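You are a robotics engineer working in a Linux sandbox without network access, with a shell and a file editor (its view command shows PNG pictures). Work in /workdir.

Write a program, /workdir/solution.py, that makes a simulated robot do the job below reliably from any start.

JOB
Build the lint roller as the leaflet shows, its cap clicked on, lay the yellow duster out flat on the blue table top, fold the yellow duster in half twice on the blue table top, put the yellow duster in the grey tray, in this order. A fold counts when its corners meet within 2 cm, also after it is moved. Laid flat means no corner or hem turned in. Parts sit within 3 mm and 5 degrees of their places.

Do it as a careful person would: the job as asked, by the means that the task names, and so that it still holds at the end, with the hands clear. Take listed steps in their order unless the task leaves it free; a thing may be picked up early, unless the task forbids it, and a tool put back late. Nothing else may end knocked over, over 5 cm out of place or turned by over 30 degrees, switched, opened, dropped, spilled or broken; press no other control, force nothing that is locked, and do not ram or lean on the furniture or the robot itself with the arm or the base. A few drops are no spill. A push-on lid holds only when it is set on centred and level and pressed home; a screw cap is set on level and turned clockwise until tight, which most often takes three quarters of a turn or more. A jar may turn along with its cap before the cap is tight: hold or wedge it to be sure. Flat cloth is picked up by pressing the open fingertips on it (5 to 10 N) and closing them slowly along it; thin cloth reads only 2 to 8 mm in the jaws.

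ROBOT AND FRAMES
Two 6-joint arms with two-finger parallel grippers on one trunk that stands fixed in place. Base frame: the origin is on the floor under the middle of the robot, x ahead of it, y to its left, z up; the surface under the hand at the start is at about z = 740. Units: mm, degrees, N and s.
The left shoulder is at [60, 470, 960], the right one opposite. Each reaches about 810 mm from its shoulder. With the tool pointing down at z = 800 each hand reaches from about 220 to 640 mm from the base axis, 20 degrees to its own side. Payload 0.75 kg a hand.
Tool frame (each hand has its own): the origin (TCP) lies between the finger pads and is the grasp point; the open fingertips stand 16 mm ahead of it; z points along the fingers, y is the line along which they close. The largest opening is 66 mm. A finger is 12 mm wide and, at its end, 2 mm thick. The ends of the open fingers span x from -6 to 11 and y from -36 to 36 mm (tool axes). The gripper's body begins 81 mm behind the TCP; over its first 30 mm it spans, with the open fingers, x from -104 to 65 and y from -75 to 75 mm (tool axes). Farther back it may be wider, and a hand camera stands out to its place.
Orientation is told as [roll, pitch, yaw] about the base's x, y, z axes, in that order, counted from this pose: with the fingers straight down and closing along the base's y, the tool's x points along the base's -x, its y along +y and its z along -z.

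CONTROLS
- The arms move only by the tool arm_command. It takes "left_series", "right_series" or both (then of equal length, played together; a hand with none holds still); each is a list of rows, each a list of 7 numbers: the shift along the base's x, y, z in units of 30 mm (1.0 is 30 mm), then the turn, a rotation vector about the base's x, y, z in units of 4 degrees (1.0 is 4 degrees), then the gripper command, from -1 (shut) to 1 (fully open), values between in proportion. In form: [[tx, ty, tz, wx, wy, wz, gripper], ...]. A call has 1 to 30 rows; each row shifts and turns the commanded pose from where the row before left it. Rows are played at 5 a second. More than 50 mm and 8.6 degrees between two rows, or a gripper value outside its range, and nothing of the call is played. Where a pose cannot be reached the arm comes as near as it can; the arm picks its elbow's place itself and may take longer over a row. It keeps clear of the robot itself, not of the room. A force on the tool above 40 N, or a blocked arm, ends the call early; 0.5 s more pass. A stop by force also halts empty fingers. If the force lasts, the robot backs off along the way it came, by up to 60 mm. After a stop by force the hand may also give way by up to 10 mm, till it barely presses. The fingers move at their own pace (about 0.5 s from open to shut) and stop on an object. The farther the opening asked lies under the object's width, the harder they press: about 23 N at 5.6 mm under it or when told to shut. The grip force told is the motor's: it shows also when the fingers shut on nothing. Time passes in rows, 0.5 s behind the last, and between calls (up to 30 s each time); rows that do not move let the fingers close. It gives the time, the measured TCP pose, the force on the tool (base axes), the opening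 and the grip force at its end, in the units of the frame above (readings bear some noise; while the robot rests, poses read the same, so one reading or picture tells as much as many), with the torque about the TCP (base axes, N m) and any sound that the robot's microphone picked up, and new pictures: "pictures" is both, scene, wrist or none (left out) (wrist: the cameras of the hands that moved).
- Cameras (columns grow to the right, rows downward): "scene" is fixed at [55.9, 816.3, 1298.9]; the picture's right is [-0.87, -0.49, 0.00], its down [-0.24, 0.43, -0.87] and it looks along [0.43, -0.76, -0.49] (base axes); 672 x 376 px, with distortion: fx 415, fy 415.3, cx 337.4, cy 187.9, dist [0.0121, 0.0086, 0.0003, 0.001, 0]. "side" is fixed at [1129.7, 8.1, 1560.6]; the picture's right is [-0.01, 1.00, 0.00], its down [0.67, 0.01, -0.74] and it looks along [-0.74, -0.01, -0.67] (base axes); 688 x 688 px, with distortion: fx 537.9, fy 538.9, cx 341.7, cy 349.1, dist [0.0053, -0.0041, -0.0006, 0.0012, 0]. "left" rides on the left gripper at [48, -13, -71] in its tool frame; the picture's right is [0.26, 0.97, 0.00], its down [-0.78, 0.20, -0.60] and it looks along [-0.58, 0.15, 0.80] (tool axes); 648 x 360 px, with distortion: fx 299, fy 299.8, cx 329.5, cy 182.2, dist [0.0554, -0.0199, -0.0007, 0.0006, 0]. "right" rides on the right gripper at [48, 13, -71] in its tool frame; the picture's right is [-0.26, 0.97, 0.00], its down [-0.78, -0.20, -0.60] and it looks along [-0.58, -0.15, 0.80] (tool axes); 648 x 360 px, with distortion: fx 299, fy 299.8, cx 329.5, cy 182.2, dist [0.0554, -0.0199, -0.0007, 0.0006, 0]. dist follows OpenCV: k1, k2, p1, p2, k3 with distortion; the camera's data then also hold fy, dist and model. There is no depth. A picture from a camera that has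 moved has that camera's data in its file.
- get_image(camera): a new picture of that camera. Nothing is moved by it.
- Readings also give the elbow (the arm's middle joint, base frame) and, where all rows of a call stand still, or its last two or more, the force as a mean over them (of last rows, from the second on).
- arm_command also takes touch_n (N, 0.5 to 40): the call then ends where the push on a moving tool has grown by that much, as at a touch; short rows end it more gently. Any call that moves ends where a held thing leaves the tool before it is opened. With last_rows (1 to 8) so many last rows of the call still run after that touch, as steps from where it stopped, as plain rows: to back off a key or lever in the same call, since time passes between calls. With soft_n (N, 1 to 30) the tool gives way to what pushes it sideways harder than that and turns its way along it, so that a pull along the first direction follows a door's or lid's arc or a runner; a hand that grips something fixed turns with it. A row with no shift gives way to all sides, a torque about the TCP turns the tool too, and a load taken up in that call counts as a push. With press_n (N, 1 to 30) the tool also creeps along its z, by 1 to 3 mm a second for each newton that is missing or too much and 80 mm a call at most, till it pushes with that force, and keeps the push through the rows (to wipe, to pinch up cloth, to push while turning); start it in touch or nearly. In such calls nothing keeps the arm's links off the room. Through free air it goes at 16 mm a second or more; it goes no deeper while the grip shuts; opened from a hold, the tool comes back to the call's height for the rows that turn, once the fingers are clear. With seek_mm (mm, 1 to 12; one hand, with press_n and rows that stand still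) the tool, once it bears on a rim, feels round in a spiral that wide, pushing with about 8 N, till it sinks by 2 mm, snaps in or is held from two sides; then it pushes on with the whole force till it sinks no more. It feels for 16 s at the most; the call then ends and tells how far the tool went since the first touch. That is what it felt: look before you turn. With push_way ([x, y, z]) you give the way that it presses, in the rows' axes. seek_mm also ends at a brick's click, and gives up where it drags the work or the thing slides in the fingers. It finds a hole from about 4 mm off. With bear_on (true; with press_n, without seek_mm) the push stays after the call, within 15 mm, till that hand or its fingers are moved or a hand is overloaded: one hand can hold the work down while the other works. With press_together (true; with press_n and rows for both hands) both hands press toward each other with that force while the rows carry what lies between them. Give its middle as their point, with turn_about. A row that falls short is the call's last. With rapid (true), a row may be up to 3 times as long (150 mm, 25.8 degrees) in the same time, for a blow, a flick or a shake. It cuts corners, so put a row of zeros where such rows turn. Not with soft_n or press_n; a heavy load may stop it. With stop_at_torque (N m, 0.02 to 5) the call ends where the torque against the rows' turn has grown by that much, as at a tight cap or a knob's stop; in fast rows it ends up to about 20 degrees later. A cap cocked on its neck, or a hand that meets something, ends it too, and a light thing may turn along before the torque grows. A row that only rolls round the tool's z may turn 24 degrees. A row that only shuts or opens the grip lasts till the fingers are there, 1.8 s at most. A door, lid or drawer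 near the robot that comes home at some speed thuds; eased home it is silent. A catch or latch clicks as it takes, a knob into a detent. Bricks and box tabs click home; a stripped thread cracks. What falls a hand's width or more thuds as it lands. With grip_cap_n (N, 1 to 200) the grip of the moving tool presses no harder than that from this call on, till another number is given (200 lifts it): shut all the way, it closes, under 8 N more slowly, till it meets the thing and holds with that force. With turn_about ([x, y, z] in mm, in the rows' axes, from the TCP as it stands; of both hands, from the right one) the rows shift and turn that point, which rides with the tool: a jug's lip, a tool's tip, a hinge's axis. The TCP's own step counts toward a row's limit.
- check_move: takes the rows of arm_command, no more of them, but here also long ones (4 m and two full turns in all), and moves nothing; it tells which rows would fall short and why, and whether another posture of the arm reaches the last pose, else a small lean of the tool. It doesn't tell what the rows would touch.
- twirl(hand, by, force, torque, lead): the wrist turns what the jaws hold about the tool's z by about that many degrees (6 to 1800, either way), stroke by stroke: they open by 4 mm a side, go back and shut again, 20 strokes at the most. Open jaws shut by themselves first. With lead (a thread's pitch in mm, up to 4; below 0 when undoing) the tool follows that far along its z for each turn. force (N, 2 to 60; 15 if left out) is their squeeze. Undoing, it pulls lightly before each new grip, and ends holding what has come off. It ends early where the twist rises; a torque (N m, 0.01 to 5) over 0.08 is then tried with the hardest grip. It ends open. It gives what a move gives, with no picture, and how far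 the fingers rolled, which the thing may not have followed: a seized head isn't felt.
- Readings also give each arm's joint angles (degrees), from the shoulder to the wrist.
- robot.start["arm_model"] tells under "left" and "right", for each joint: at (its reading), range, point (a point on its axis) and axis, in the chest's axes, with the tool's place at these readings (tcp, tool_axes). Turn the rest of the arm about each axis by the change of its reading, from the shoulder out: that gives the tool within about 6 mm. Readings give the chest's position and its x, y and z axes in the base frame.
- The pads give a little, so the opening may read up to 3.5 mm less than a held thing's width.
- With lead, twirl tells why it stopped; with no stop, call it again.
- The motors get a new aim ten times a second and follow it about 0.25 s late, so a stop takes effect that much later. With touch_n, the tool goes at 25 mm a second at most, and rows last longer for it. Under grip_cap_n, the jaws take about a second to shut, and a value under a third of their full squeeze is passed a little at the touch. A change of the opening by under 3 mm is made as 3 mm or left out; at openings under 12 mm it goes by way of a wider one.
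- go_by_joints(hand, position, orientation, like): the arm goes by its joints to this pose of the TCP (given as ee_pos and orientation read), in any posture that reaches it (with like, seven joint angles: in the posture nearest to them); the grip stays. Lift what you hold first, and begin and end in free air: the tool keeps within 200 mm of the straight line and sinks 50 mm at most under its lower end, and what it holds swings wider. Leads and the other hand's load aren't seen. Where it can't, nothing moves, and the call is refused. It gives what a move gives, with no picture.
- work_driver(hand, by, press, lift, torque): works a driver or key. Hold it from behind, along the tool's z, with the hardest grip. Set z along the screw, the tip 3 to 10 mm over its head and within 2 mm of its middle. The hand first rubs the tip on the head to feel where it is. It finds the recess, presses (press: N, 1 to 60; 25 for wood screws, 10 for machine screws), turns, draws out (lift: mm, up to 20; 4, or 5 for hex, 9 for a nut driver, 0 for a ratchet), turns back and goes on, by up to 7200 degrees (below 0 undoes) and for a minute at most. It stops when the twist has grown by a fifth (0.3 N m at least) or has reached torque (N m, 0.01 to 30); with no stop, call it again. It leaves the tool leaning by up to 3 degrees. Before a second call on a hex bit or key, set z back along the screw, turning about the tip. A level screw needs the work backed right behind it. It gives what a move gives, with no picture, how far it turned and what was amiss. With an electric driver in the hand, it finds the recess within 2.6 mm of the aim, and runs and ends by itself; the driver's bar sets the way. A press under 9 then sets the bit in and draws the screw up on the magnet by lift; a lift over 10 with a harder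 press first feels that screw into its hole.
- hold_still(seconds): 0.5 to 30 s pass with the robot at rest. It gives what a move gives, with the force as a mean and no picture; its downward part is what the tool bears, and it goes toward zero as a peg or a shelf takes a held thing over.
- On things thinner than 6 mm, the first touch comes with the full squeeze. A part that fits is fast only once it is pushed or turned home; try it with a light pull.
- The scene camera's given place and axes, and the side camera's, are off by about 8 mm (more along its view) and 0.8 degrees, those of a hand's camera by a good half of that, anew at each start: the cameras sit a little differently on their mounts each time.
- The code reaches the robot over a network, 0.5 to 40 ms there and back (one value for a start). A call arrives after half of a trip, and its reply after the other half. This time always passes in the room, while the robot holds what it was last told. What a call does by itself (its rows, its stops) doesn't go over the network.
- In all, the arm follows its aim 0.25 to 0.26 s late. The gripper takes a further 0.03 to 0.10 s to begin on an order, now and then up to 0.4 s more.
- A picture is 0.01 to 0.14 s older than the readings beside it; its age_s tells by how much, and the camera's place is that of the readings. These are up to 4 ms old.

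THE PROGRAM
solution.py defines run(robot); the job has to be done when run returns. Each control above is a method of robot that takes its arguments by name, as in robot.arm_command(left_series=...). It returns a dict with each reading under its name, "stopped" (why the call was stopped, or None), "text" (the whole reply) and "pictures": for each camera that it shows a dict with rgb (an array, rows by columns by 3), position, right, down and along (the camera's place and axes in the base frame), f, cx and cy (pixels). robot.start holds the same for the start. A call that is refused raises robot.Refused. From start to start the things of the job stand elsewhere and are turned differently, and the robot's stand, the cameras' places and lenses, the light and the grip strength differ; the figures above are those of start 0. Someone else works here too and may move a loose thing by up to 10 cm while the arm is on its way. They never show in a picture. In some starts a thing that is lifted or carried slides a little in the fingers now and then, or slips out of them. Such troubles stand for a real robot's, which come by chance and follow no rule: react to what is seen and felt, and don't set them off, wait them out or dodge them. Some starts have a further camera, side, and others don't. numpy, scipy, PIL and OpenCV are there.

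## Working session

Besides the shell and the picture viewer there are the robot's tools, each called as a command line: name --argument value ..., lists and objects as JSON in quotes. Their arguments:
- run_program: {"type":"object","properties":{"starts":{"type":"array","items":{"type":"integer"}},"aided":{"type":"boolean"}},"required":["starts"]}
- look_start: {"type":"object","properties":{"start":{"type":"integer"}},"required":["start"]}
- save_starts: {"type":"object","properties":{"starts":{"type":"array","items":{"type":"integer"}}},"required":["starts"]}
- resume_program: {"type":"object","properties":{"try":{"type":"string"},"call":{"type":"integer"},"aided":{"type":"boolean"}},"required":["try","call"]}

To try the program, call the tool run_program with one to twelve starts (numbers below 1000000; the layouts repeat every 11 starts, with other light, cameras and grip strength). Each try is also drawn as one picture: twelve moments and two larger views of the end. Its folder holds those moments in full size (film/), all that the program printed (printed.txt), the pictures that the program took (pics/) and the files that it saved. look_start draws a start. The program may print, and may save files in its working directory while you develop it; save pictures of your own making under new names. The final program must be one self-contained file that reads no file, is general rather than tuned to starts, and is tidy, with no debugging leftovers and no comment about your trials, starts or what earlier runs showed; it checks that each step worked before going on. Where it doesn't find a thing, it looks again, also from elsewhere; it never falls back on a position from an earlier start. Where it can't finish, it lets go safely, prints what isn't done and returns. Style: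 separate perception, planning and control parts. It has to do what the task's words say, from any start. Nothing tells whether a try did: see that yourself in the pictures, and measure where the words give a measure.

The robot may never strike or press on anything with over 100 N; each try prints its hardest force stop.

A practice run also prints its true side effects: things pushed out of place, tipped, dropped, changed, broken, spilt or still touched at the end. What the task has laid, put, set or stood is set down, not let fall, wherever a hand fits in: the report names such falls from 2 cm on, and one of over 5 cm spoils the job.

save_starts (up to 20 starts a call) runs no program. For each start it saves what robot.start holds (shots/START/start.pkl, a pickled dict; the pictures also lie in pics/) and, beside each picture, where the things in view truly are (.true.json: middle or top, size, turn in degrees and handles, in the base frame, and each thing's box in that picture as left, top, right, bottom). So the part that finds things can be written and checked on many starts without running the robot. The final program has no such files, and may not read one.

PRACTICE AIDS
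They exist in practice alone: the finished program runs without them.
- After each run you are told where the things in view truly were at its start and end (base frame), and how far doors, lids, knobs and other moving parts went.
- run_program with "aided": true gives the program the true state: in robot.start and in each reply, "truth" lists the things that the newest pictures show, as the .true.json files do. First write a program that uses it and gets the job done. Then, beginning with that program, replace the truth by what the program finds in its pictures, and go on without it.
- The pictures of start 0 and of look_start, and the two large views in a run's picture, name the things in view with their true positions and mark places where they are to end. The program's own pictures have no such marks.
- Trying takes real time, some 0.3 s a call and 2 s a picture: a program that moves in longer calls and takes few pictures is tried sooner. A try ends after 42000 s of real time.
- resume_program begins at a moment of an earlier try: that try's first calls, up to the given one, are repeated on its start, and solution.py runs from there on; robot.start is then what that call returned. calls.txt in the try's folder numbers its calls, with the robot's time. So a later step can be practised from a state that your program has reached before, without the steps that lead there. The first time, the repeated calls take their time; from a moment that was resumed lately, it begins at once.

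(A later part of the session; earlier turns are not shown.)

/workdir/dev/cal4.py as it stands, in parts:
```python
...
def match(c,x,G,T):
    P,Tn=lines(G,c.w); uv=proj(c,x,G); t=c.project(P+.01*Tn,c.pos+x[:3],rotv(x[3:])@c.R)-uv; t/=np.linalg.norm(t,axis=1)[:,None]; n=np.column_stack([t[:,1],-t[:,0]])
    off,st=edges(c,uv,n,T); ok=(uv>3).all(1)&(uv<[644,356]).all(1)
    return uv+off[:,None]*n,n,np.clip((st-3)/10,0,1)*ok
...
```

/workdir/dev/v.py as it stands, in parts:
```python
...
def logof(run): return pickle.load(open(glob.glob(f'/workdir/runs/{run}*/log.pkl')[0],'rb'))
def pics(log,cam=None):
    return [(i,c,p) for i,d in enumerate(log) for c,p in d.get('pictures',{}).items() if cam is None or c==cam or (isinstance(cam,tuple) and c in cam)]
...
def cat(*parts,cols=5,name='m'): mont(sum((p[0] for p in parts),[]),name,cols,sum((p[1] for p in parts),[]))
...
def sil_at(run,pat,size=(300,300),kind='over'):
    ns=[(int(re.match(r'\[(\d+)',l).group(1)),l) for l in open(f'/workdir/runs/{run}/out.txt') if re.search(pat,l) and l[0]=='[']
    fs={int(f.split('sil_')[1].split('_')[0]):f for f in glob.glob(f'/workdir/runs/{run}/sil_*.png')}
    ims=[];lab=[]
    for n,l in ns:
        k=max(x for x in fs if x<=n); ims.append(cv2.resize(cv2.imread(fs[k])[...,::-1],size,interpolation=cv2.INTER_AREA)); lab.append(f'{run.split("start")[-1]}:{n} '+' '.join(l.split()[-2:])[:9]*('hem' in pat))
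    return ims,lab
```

```bash
cd /workdir && grep -h "FLAT?" runs/036_start*/out.txt | cut -c1-260; cat dev/v.py | head -80
```

```text
[514] t=737 rt=1155 FLAT? sides [343.6 353.7 286.5 360.3] cut 12.1 stray 30.9 area 0.877 [[582, -286, 742], [574, 67, 741], [284, 63, 741], [228, -281, 741]] open 0.91 top 757.0 
[613] t=906 rt=1541 FLAT? sides [352.2 351.9 354.5 360.5] cut 4.0 stray 4.2 area 0.944 [[223, -275, 741], [225, 82, 744], [579, 79, 746], [574, -276, 741]] open 1.0 top 748.0 
[919] t=1422 rt=3076 FLAT? sides [299.5 349.8 355.  364.2] cut 4.5 stray 13.2 area 0.893 [[225, 83, 741], [573, 28, 743], [526, -320, 746], [243, -262, 741]] open 0.93 top 755.0 
[1018] t=1600 rt=3805 FLAT? sides [348.8 353.3 352.1 354.5] cut 4.3 stray 6.0 area 0.938 [[583, 71, 743], [230, 77, 741], [224, -278, 741], [574, -274, 753]] open 0.98 top 753.0 
[570] t=813 rt=1254 FLAT? sides [338.7 354.4 357.5 354.5] cut 3.5 stray 4.1 area 0.926 [[572, 78, 751], [578, -273, 744], [242, -275, 751], [224, 72, 741]] open 0.98 top 752.0 
[668] t=982 rt=1612 FLAT? sides [360.6 355.5 285.2 365.2] cut 24.1 stray 27.8 area 0.882 [[286, 62, 741], [230, -284, 741], [582, -282, 741], [575, 70, 741]] open 0.93 top 755.0 
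[766] t=1152 rt=2001 FLAT? sides [253.  352.5 354.5 371.8] cut 5.2 stray 36.0 area 0.854 [[572, 58, 743], [553, -289, 749], [291, -268, 741], [222, 74, 741]] open 0.89 top 761.0 
[864] t=1325 rt=2369 FLAT? sides [357.4 355.1 310.1 359.9] cut 6.9 stray 14.0 area 0.902 [[280, 51, 741], [228, -293, 741], [580, -279, 741], [573, 65, 741]] open 0.94 top 756.0 
[1108] t=1765 rt=4082 FLAT? sides [294.1 351.1 347.3 361.6] cut 8.1 stray 24.3 area 0.869 [[564, 60, 746], [543, -285, 741], [258, -266, 741], [219, 82, 741]] open 0.91 top 756.0 
[554] t=774 rt=1294 FLAT? sides [352.3 345.3 352.4 360.9] cut 2.5 stray 5.3 area 0.952 [[570, 108, 748], [562, -230, 748], [212, -230, 741], [219, 127, 741]] open 0.98 top 753.0 
[1015] t=1604 rt=4779 FLAT? sides [ 75.6 452.  296.4 353.5] cut 189.4 stray 77.8 area 0.296 [[426, 40, 748], [256, -231, 741], [348, -154, 751], [312, 147, 756]] open 0.33 top 789.0 
[550] t=822 rt=1415 FLAT? sides [349.4 349.  351.7 358.1] cut 5.2 stray 7.6 area 0.988 [[222, 132, 742], [220, -223, 741], [565, -232, 748], [577, 115, 741]] open 0.97 top 750.0 
[805] t=1284 rt=2428 FLAT? sides [339.8 285.4 299.6 351.8] cut 16.9 stray 29.6 area 0.804 [[274, 134, 741], [474, 129, 754], [566, -181, 741], [212, -205, 741]] open 0.81 top 764.0 
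[904] t=1452 rt=3151 FLAT? sides [322.5 347.9 306.9 359.7] cut 5.4 stray 4.6 area 0.892 [[577, 129, 741], [296, 119, 748], [299, -233, 741], [592, -221, 741]] open 0.9 top 752.0 
[1008] t=1630 rt=3829 FLAT? sides [352.6 349.2 350.3 357.1] cut 9.6 stray 6.5 area 0.991 [[220, 128, 750], [549, 125, 764], [572, -215, 741], [223, -224, 744]] open 0.97 top 764.0 
[545] t=725 rt=1140 FLAT? sides [304.7 349.5 352.3 360.1] cut 24.7 stray 14.4 area 0.918 [[610, 150, 742], [548, -160, 741], [296, -177, 742], [258, 172, 745]] open 0.93 top 756.0 
[645] t=897 rt=1560 FLAT? sides [275.6 365.7 319.3 353.3] cut 12.2 stray 12.8 area 0.845 [[320, 161, 741], [301, -173, 743], [580, -219, 741], [614, 136, 741]] open 0.85 top 758.0 
[742] t=1073 rt=1953 FLAT? sides [355.3 352.1 353.2 357.7] cut 16.1 stray 9.2 area 0.986 [[617, 179, 741], [591, -159, 741], [265, -182, 741], [264, 176, 747]] open 0.98 top 755.0 
[842] t=1239 rt=2337 FLAT? sides [290.2 357.  318.1 361.9] cut 5.8 stray 10.0 area 0.859 [[330, 169, 742], [312, -160, 747], [606, -195, 741], [616, 154, 741]] open 0.87 top 755.0 
[662] t=944 rt=1854 FLAT? sides [118.9 413.  388.6 351.3] cut 111.2 stray 58.2 area 0.556 [[582, -14, 742], [324, -182, 751], [291, -239, 759], [262, 106, 741]] open 0.57 top 782.0 
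[814] t=1208 rt=2765 FLAT? sides [265.4 394.7 139.3 415.8] cut 69.9 stray 59.1 area 0.452 [[368, 207, 741], [495, -106, 751], [248, -223, 741], [409, 64, 746]] open 0.5 top 771.0 
[601] t=898 rt=1528 FLAT? sides [359.6 350.1 291.2 360.8] cut 8.2 stray 27.6 area 0.905 [[285, 105, 741], [232, -241, 741], [581, -242, 745], [579, 108, 742]] open 0.93 top 756.0 
[703] t=1073 rt=1869 FLAT? sides [348.3 351.7 355.  357.5] cut 2.5 stray 3.9 area 0.950 [[582, 126, 746], [574, -223, 743], [222, -223, 741], [229, 133, 741]] open 1.0 top 749.0 
[602] t=911 rt=1587 FLAT? sides [321.8 347.7 352.5 357.5] cut 5.0 stray 7.6 area 0.919 [[563, 102, 746], [538, -242, 743], [218, -217, 741], [214, 135, 742]] open 0.95 top 755.0 
[916] t=1445 rt=3501 FLAT? sides [310.6 349.5 324.3 355.5] cut 6.8 stray 6.5 area 0.857 [[570, 112, 741], [565, -234, 741], [279, -220, 741], [241, 122, 741]] open 0.9 top 757.0 
[1028] t=1654 rt=4147 FLAT? sides [355.5 349.4 289.6 358.3] cut 41.9 stray 10.7 area 0.878 [[286, 125, 741], [217, -223, 741], [561, -232, 756], [570, 113, 746]] open 0.91 top 757.0 
[516] t=724 rt=1162 FLAT? sides [353.8 356.  351.8 356. ] cut 8.7 stray 6.0 area 0.986 [[581, 78, 741], [578, -274, 741], [224, -276, 741], [243, 68, 741]] open 1.0 top 748.0 
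import pickle,cv2,numpy as np,glob,sys
def logof(run): return pickle.load(open(glob.glob(f'/workdir/runs/{run}*/log.pkl')[0],'rb'))
def pics(log,cam=None):
    return [(i,c,p) for i,d in enumerate(log) for c,p in d.get('pictures',{}).items() if cam is None or c==cam or (isinstance(cam,tuple) and c in cam)]
def mont(ims,name='m',cols=3,labels=None,size=None):
    ims=[np.ascontiguousarray(i).copy() for i in ims]
    if size is None: size=(ims[0].shape[1],ims[0].shape[0])
    ims=[cv2.resize(i,size,interpolation=cv2.INTER_AREA if i.shape[1]>size[0] else cv2.INTER_CUBIC) for i in ims]
    ims=[np.dstack([i]*3) if i.ndim==2 else i for i in ims]
    if labels is not None:
        for i,l in zip(ims,labels): cv2.putText(i,str(l),(5,20),0,0.6,(255,0,0),2)
    while len(ims)%cols: ims.append(np.zeros_like(ims[0]))
    m=np.vstack([np.hstack(ims[i:i+cols]) for i in range(0,len(ims),cols)])
    cv2.imwrite(f'/workdir/view/{name}.png',m[...,::-1])
def view_of(d,h):
    import sol
    a=sol.Arm(h); a.offsets=d['arms'][h][0]; a.mount=sol.Pose(*d['arms'][h][1])
    return sol.View(a,d['pictures'][h],d)
def draw(v,bodies,scale=3,crop=None,others=(),flats=False):
    import sol
    im=cv2.resize(v.rgb,None,fx=scale,fy=scale,interpolation=cv2.INTER_CUBIC)
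    im=(255*(im/255.)**0.7).astype(np.uint8)
    for b,c in zip(bodies,[(255,0,0),(0,255,0),(0,0,255),(255,255,0),(255,0,255)]):
        p,_=sol.outline(v,b,others,flats)
        for u in v.project(b.pose.to_world(p)): cv2.circle(im,tuple(int(x) for x in (u+.5)*scale),1,c,-1)
    im=im[::-1,::-1]
    if crop: im=im[crop[1]*scale:crop[3]*scale,crop[0]*scale:crop[2]*scale]
    return im
def ck(path):
    import sol
    st=pickle.load(open('/workdir/runs/'+path,'rb'))
    f=lambda x:(sol.Body(x[1],sol.Pose(*x[2])) if x[0]=='B' else sol.Pose(*x[1])) if isinstance(x,tuple) else x
    st['held']={h:f(b) for h,b in st['held'].items()}; st['bodies']={h:f(b) for h,b in st['bodies'].items()}; st['leaflet']=f(st['leaflet']); st['tray']=f(st['tray'])
    return st
np.set_printoptions(suppress=True,linewidth=200,precision=1)
def scatter(x,y,c,xr,yr,size=(760,170),step=None):
    im=np.full((size[1],size[0],3),255,np.uint8)
    f=lambda a,b:(int((a-xr[0])/(xr[1]-xr[0])*size[0]),int((yr[1]-b)/(yr[1]-yr[0])*size[1]))
    if step:
        for g in np.arange(np.ceil(yr[0]/step)*step,yr[1],step): cv2.line(im,f(xr[0],g),f(xr[1],g),(215,215,215)); cv2.putText(im,f'{g:.1f}',f(xr[0],g),0,.35,(0,0,0))
    for a,b,k in zip(x,y,c): cv2.circle(im,f(a,b),2,{'r':(255,0,0),'b':(0,0,255),'k':(0,0,0),'g':(0,160,0)}[k],-1)
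    im[0]=0; im[:,0]=0
    return im
def film(runs,cams=('side',),after=32,cols=4,size=(380,320),crop=(130,250,510,570),sel=None):
    ims=[];lab=[]
    for r in runs:
        log=logof(r); P=[(log[i]['n'],c,p) for i,c,p in pics(log,cams) if log[i]['n']>after]
        if sel is not None: P=[P[k] for k in sel if -len(P)<=k<len(P)]
        for n,c,p in P:
            im=np.asarray(p['rgb'])
            if c=='side': im=im[crop[1]:crop[3],crop[0]:crop[2]]
            elif c!='scene': im=im[::-1,::-1]
            ims.append(cv2.resize(im,size,interpolation=cv2.INTER_AREA)); lab.append(f'{r.split("start")[-1]}:{n}{c[0]}')
        while len(runs)>1 and len(ims)%cols: ims.append(np.zeros_like(ims[0])); lab.append('')
    mont(ims,cols=cols,labels=lab)
def sils(run,cols=5,size=(300,300),sel=None):
    fs=sorted(glob.glob(f'/workdir/runs/{run}/sil_*.png'),key=lambda f:int(f.split('sil_')[1].split('_')[0]))
    if sel is not None: fs=[f for f in fs if sel(int(f.split('sil_')[1].split('_')[0]),f)]
    return [cv2.resize(cv2.imread(f)[...,::-1],size,interpolation=cv2.INTER_AREA) for f in fs],[run.split('start')[-1]+':'+f.split('sil_')[1][:-4] for f in fs]
def side(run,ns=None,size=(300,300),after=33):
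    log=logof(run); P=[(log[i]['n'],p) for i,c,p in pics(log,'side') if (log[i]['n'] in ns if ns else log[i]['n']>after)]
    return [cv2.resize(np.asarray(p['rgb'])[80:560,100:580],size,interpolation=cv2.INTER_AREA) for n,p in P],[f'{run.split("start")[-1]}:{n}' for n,p in P]
def cat(*parts,cols=5,name='m'): mont(sum((p[0] for p in parts),[]),name,cols,sum((p[1] for p in parts),[]))
def wrist(run,ns=None,size=(300,230),tag=None,crop=(150,40,490,300)):
    log=logof(run); P=[(log[i]['n'],c,p) for i,c,p in pics(log,('left','right')) if (log[i]['n'] in ns if ns else tag in log[i]['tag'])]
    return [cv2.resize(np.asarray(p['rgb'])[::-1,::-1][crop[1]:crop[3],crop[0]:crop[2]],size,interpolation=cv2.INTER_AREA) for n,c,p in P],[f'{run.split("start")[-1]}:{n}{c[0]}' for n,c,p in P]
import re
def sil_at(run,pat,size=(300,300),kind='over'):
    ns=[(int(re.match(r'\[(\d+)',l).group(1)),l) for l in open(f'/workdir/runs/{run}/out.txt') if re.search(pat,l) and l[0]=='[']
    fs={int(f.split('sil_')[1].split('_')[0]):f for f in glob.glob(f'/workdir/runs/{run}/sil_*.png')}
    ims=[];lab=[]
    for n,l in ns:
        k=max(x for x in fs if x<=n); ims.append(cv2.resize(cv2.imread(fs[k])[...,::-1],size,interpolation=cv2.INTER_AREA)); lab.append(f'{run.split("start")[-1]}:{n} '+' '.join(l.split()[-2:])[:9]*('hem' in pat))
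    return ims,lab
```

```bash
cd /workdir && python3 -c "
import sys; sys.path.insert(0,'dev')
from v import *
cat(*[sil_at(f'036_start{s}','FLAT\?',size=(260,260)) for s in (52,53,54,55,56,58,61,63)],cols=6)
"
```

```text
<string>:4: SyntaxWarning: invalid escape sequence '\?'
```

View /workdir/view/m.png

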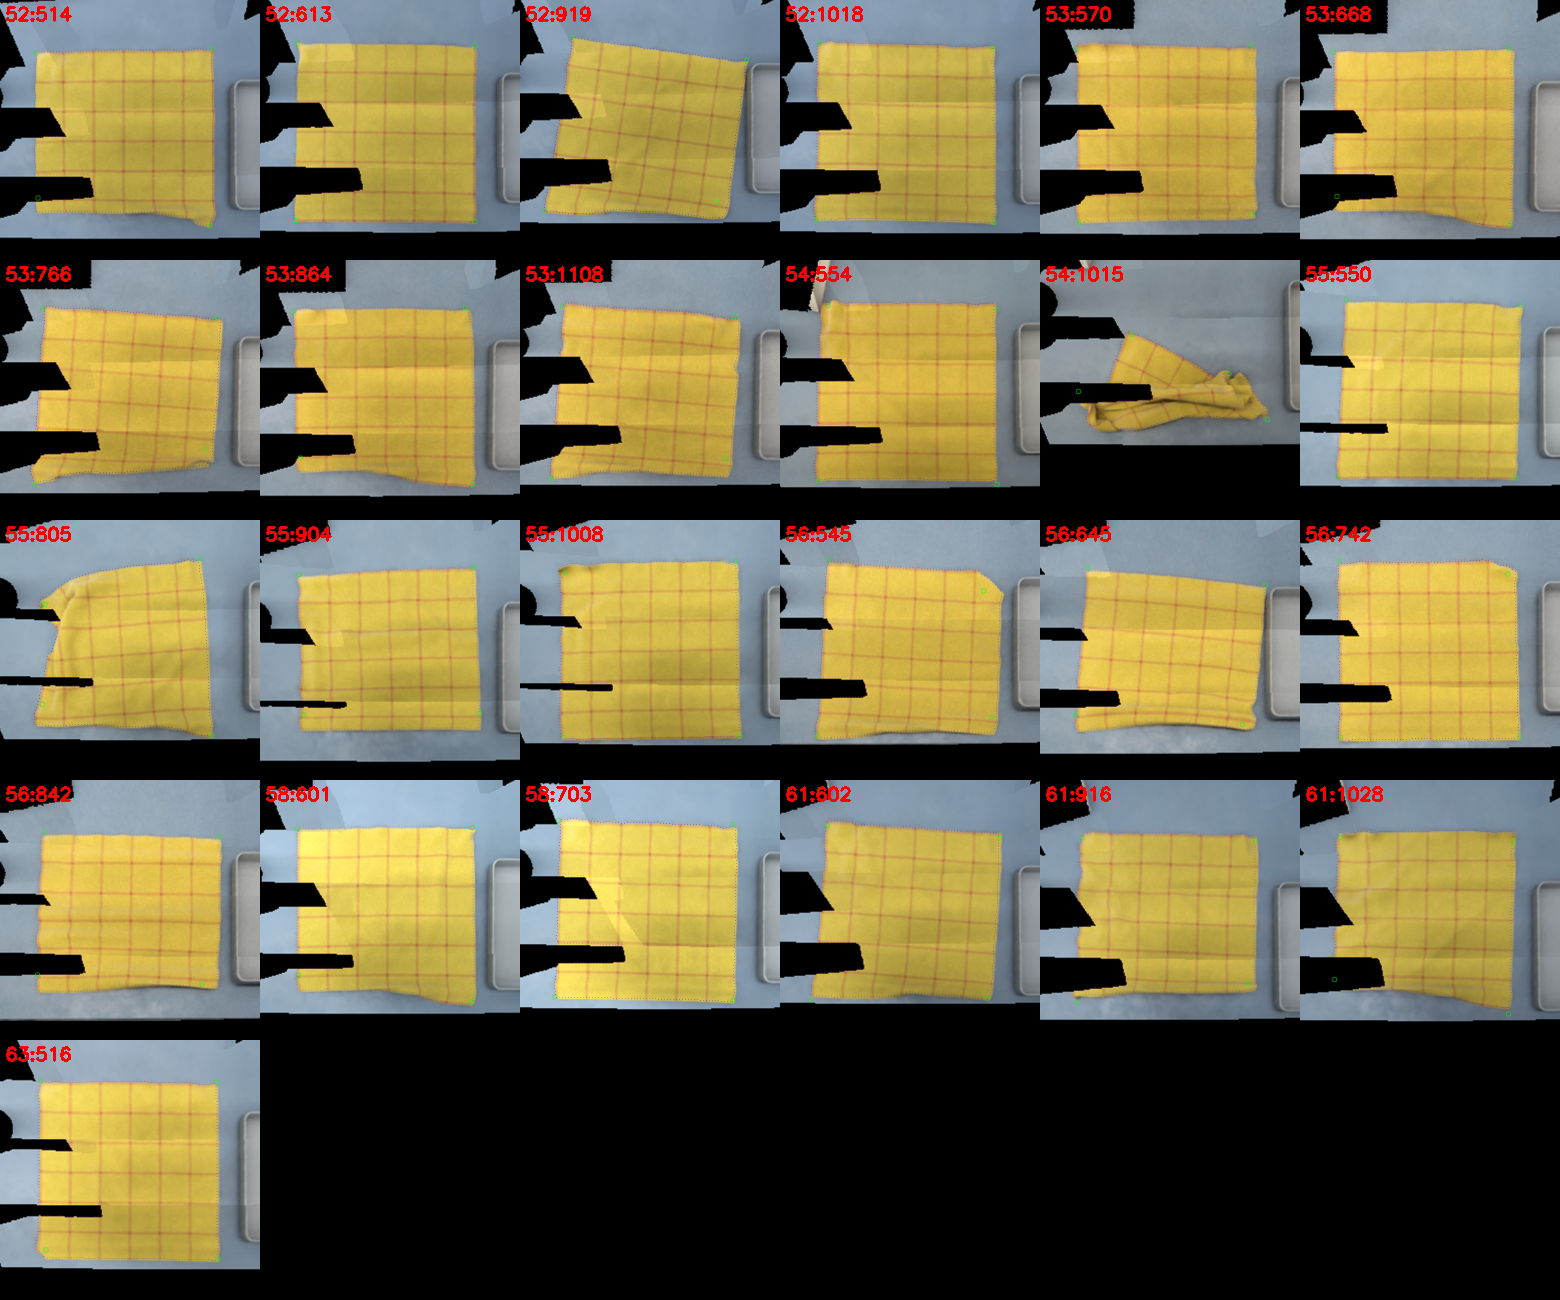

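```bash
cd /workdir && grep -h -B6 "FLAT?" runs/036_start53/out.txt runs/036_start56/out.txt | grep -E "taut|laid|FLAT|pinch" | cut -c1-230; python3 - <<'E'
import sys,re; sys.path.insert(0,'dev')
from v import *
parts=[]
for s in (52,53,56):
    ns=[int(re.match(r'\[(\d+)',l).group(1)) for l in open(f'runs/036_start{s}/out.txt') if ' laid ' in l]
    log=logof(f'036_start{s}')
    P=[(log[i]['n'],c,p) for i,c,p in pics(log,('side','scene')) if any(abs(log[i]['n']-n)<=1 for n in ns)]
    print(s,ns,[(n,c) for n,c,p in P])
    parts.append(([cv2.resize(np.asarray(p['rgb'])[150:500,150:550] if c=='side' else np.asarray(p['rgb'])[50:350,150:500],(380,330)) for n,c,p in P],[f'{s}:{n}' for n,c,p in P]))
    del log
cat(*parts,cols=4)
E
```

```text
[531] t=749 rt=1108 pinch right [ 348. -254.] az 81 lean 0 [ 0.6 -0.3  3.2] F 9.92 w 2.9
[543] t=772 rt=1166 pinch left [393.  29.] az -99 lean 0 [ 1.8 -0.3  3.8] F 8.14 w 2.2
[556] t=785 rt=1200 taut 317 [[380, 72, 831], [377, -260, 820], [390, -278, 1141], [371, 67, 1112]] open 0.06 top 1149.0 
[559] t=793 rt=1228 laid [[577, 75, 751], [583, -275, 744], [283, -277, 775], [271, 72, 745]] open 0.87 top 777.0 
[570] t=813 rt=1254 FLAT? sides [338.7 354.4 357.5 354.5] cut 3.5 stray 4.1 area 0.926 [[572, 78, 751], [578, -273, 744], [242, -275, 751], [224, 72, 741]] open 0.98 top 752.0 
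[629] t=919 rt=1470 pinch right [ 344. -257.] az 82 lean 0 [ 0.2 -0.3  3. ] F 9.84 w 2.2
[641] t=942 rt=1528 pinch left [359.  65.] az -98 lean 0 [-1.7  3.1  3.5] F 9.5 w 2.2
[654] t=954 rt=1561 taut 334 [[364, 70, 1112], [388, -283, 1109], [407, -269, 816], [387, 73, 822]] open 0.06 top 1144.0 
[657] t=962 rt=1586 laid [[272, 79, 745], [281, -282, 745], [590, -268, 741], [581, 83, 741]] open 0.88 top 774.0 
[668] t=982 rt=1612 FLAT? sides [360.6 355.5 285.2 365.2] cut 24.1 stray 27.8 area 0.882 [[286, 62, 741], [230, -284, 741], [582, -282, 741], [575, 70, 741]] open 0.93 top 755.0 
[727] t=1087 rt=1826 pinch right [ 383. -237.] az 88 lean 0 [0.5 1.2 3.9] F 9.35 w 2.2
[739] t=1111 rt=1896 pinch left [398.  82.] az -92 lean 0 [-1.1  2.2  3.5] F 9.39 w 2.1
[752] t=1124 rt=1943 taut 336 [[385, 41, 824], [414, -295, 854], [399, -283, 1101], [362, 70, 1114]] open 0.07 top 1144.0 
[755] t=1132 rt=1972 laid [[569, 57, 743], [559, -289, 749], [299, -282, 742], [265, 76, 749]] open 0.84 top 776.0 
[766] t=1152 rt=2001 FLAT? sides [253.  352.5 354.5 371.8] cut 5.2 stray 36.0 area 0.854 [[572, 58, 743], [553, -289, 749], [291, -268, 741], [222, 74, 741]] open 0.89 top 761.0 
[824] t=1262 rt=2218 pinch right [ 453. -295.] az 99 lean 6 [-2.7 -1.1  4.2] F 10.45 w 2.7
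[838] t=1285 rt=2276 pinch left [398.  17.] az -81 lean 0 [ 1.7 -0.3  4. ] F 7.41 w 2.1
[850] t=1298 rt=2314 taut 329 [[363, 66, 1118], [376, -277, 1121], [401, -269, 822], [379, 67, 828]] open 0.06 top 1149.0 
[853] t=1305 rt=2340 laid [[274, 73, 746], [272, -285, 746], [587, -267, 741], [579, 76, 741]] open 0.87 top 775.0 
[864] t=1325 rt=2369 FLAT? sides [357.4 355.1 310.1 359.9] cut 6.9 stray 14.0 area 0.902 [[280, 51, 741], [228, -293, 741], [580, -279, 741], [573, 65, 741]] open 0.94 top 756.0 
[1070] t=1698 rt=3932 pinch right [ 417. -253.] az 79 lean 0 [0.  0.4 4.4] F 9.84 w 2.2
[1082] t=1725 rt=3997 pinch left [466.  73.] az -101 lean 0 [ 1.3 -0.2  3.4] F 7.77 w 2.6
[1094] t=1737 rt=4028 taut 332 [[401, 60, 846], [398, -275, 855], [388, -269, 1092], [367, 59, 1116]] open 0.09 top 1150.0 
[1097] t=1745 rt=4056 laid [[563, 66, 746], [557, -279, 741], [292, -272, 741], [265, 72, 742]] open 0.83 top 772.0 
[1108] t=1765 rt=4082 FLAT? sides [294.1 351.1 347.3 361.6] cut 8.1 stray 24.3 area 0.869 [[564, 60, 746], [543, -285, 741], [258, -266, 741], [219, 82, 741]] open 0.91 top 756.0 
[505] t=666 rt=976 pinch right [ 455. -169.] az 92 lean 0 [ 2.4 -0.6  5.7] F 9.02 w 2.2
[517] t=684 rt=1030 pinch left [437. 145.] az -88 lean 0 [0.5 0.2 3.7] F 8.76 w 2.2
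[531] t=698 rt=1079 taut 341 [[441, 129, 827], [399, -175, 865], [425, -175, 1087], [416, 176, 1116]] open 0.08 top 1145.0 
[534] t=706 rt=1110 laid [[613, 149, 742], [548, -160, 741], [326, -175, 745], [305, 181, 747]] open 0.83 top 773.0 
[545] t=725 rt=1140 FLAT? sides [304.7 349.5 352.3 360.1] cut 24.7 stray 14.4 area 0.918 [[610, 150, 742], [548, -160, 741], [296, -177, 742], [258, 172, 745]] open 0.93 top 756.0 
[606] t=832 rt=1378 pinch right [ 453. -175.] az 94 lean 0 [-1.3 -3.   4.8] F 9.7 w 2.4
[618] t=858 rt=1461 pinch left [411. 137.] az -86 lean 0 [-2.   0.7  3.8] F 9.61 w 2.4
[631] t=870 rt=1503 taut 331 [[422, 173, 1113], [404, -172, 1118], [426, -201, 846], [429, 150, 825]] open 0.07 top 1144.0 
[634] t=878 rt=1530 laid [[320, 178, 745], [304, -168, 753], [588, -210, 741], [617, 143, 741]] open 0.84 top 774.0 
[645] t=897 rt=1560 FLAT? sides [275.6 365.7 319.3 353.3] cut 12.2 stray 12.8 area 0.845 [[320, 161, 741], [301, -173, 743], [580, -219, 741], [614, 136, 741]] open 0.85 top 758.0 
[703] t=1012 rt=1820 pinch right [ 460. -177.] az 93 lean 0 [-0.4  1.6  5.2] F 8.96 w 2.4
[715] t=1032 rt=1865 pinch left [441. 152.] az -87 lean 0 [ 1.4 -1.5  3.8] F 8.93 w 2.4
[728] t=1045 rt=1901 taut 336 [[434, 173, 820], [420, -161, 845], [425, -182, 1111], [414, 175, 1115]] open 0.05 top 1145.0 
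[731] t=1053 rt=1925 laid [[624, 178, 741], [596, -160, 741], [315, -180, 744], [309, 179, 744]] open 0.87 top 773.0 
[742] t=1073 rt=1953 FLAT? sides [355.3 352.1 353.2 357.7] cut 16.1 stray 9.2 area 0.986 [[617, 179, 741], [591, -159, 741], [265, -182, 741], [264, 176, 747]] open 0.98 top 755.0 
[803] t=1174 rt=2175 pinch right [ 410. -157.] az 95 lean 0 [-1.9 -1.3  5.5] F 10.04 w 2.4
[816] t=1200 rt=2248 pinch left [387. 165.] az -85 lean 0 [-0.4  2.   3.5] F 9.08 w 2.2
[828] t=1212 rt=2281 taut 333 [[418, 170, 1112], [419, -172, 1128], [449, -195, 834], [420, 147, 821]] open 0.06 top 1142.0 
[831] t=1219 rt=2306 laid [[319, 179, 741], [305, -166, 750], [605, -195, 741], [616, 154, 741]] open 0.86 top 770.0 
[842] t=1239 rt=2337 FLAT? sides [290.2 357.  318.1 361.9] cut 5.8 stray 10.0 area 0.859 [[330, 169, 742], [312, -160, 747], [606, -195, 741], [616, 154, 741]] open 0.87 top 755.0 
52 [503, 602, 908, 1007] [(503, 'side'), (602, 'side'), (908, 'side'), (1007, 'side')]
53 [559, 657, 755, 853, 1097] [(559, 'side'), (657, 'side'), (755, 'side'), (853, 'side'), (1097, 'side')]
56 [534, 634, 731, 831] [(534, 'side'), (634, 'side'), (731, 'side'), (831, 'side')]
```

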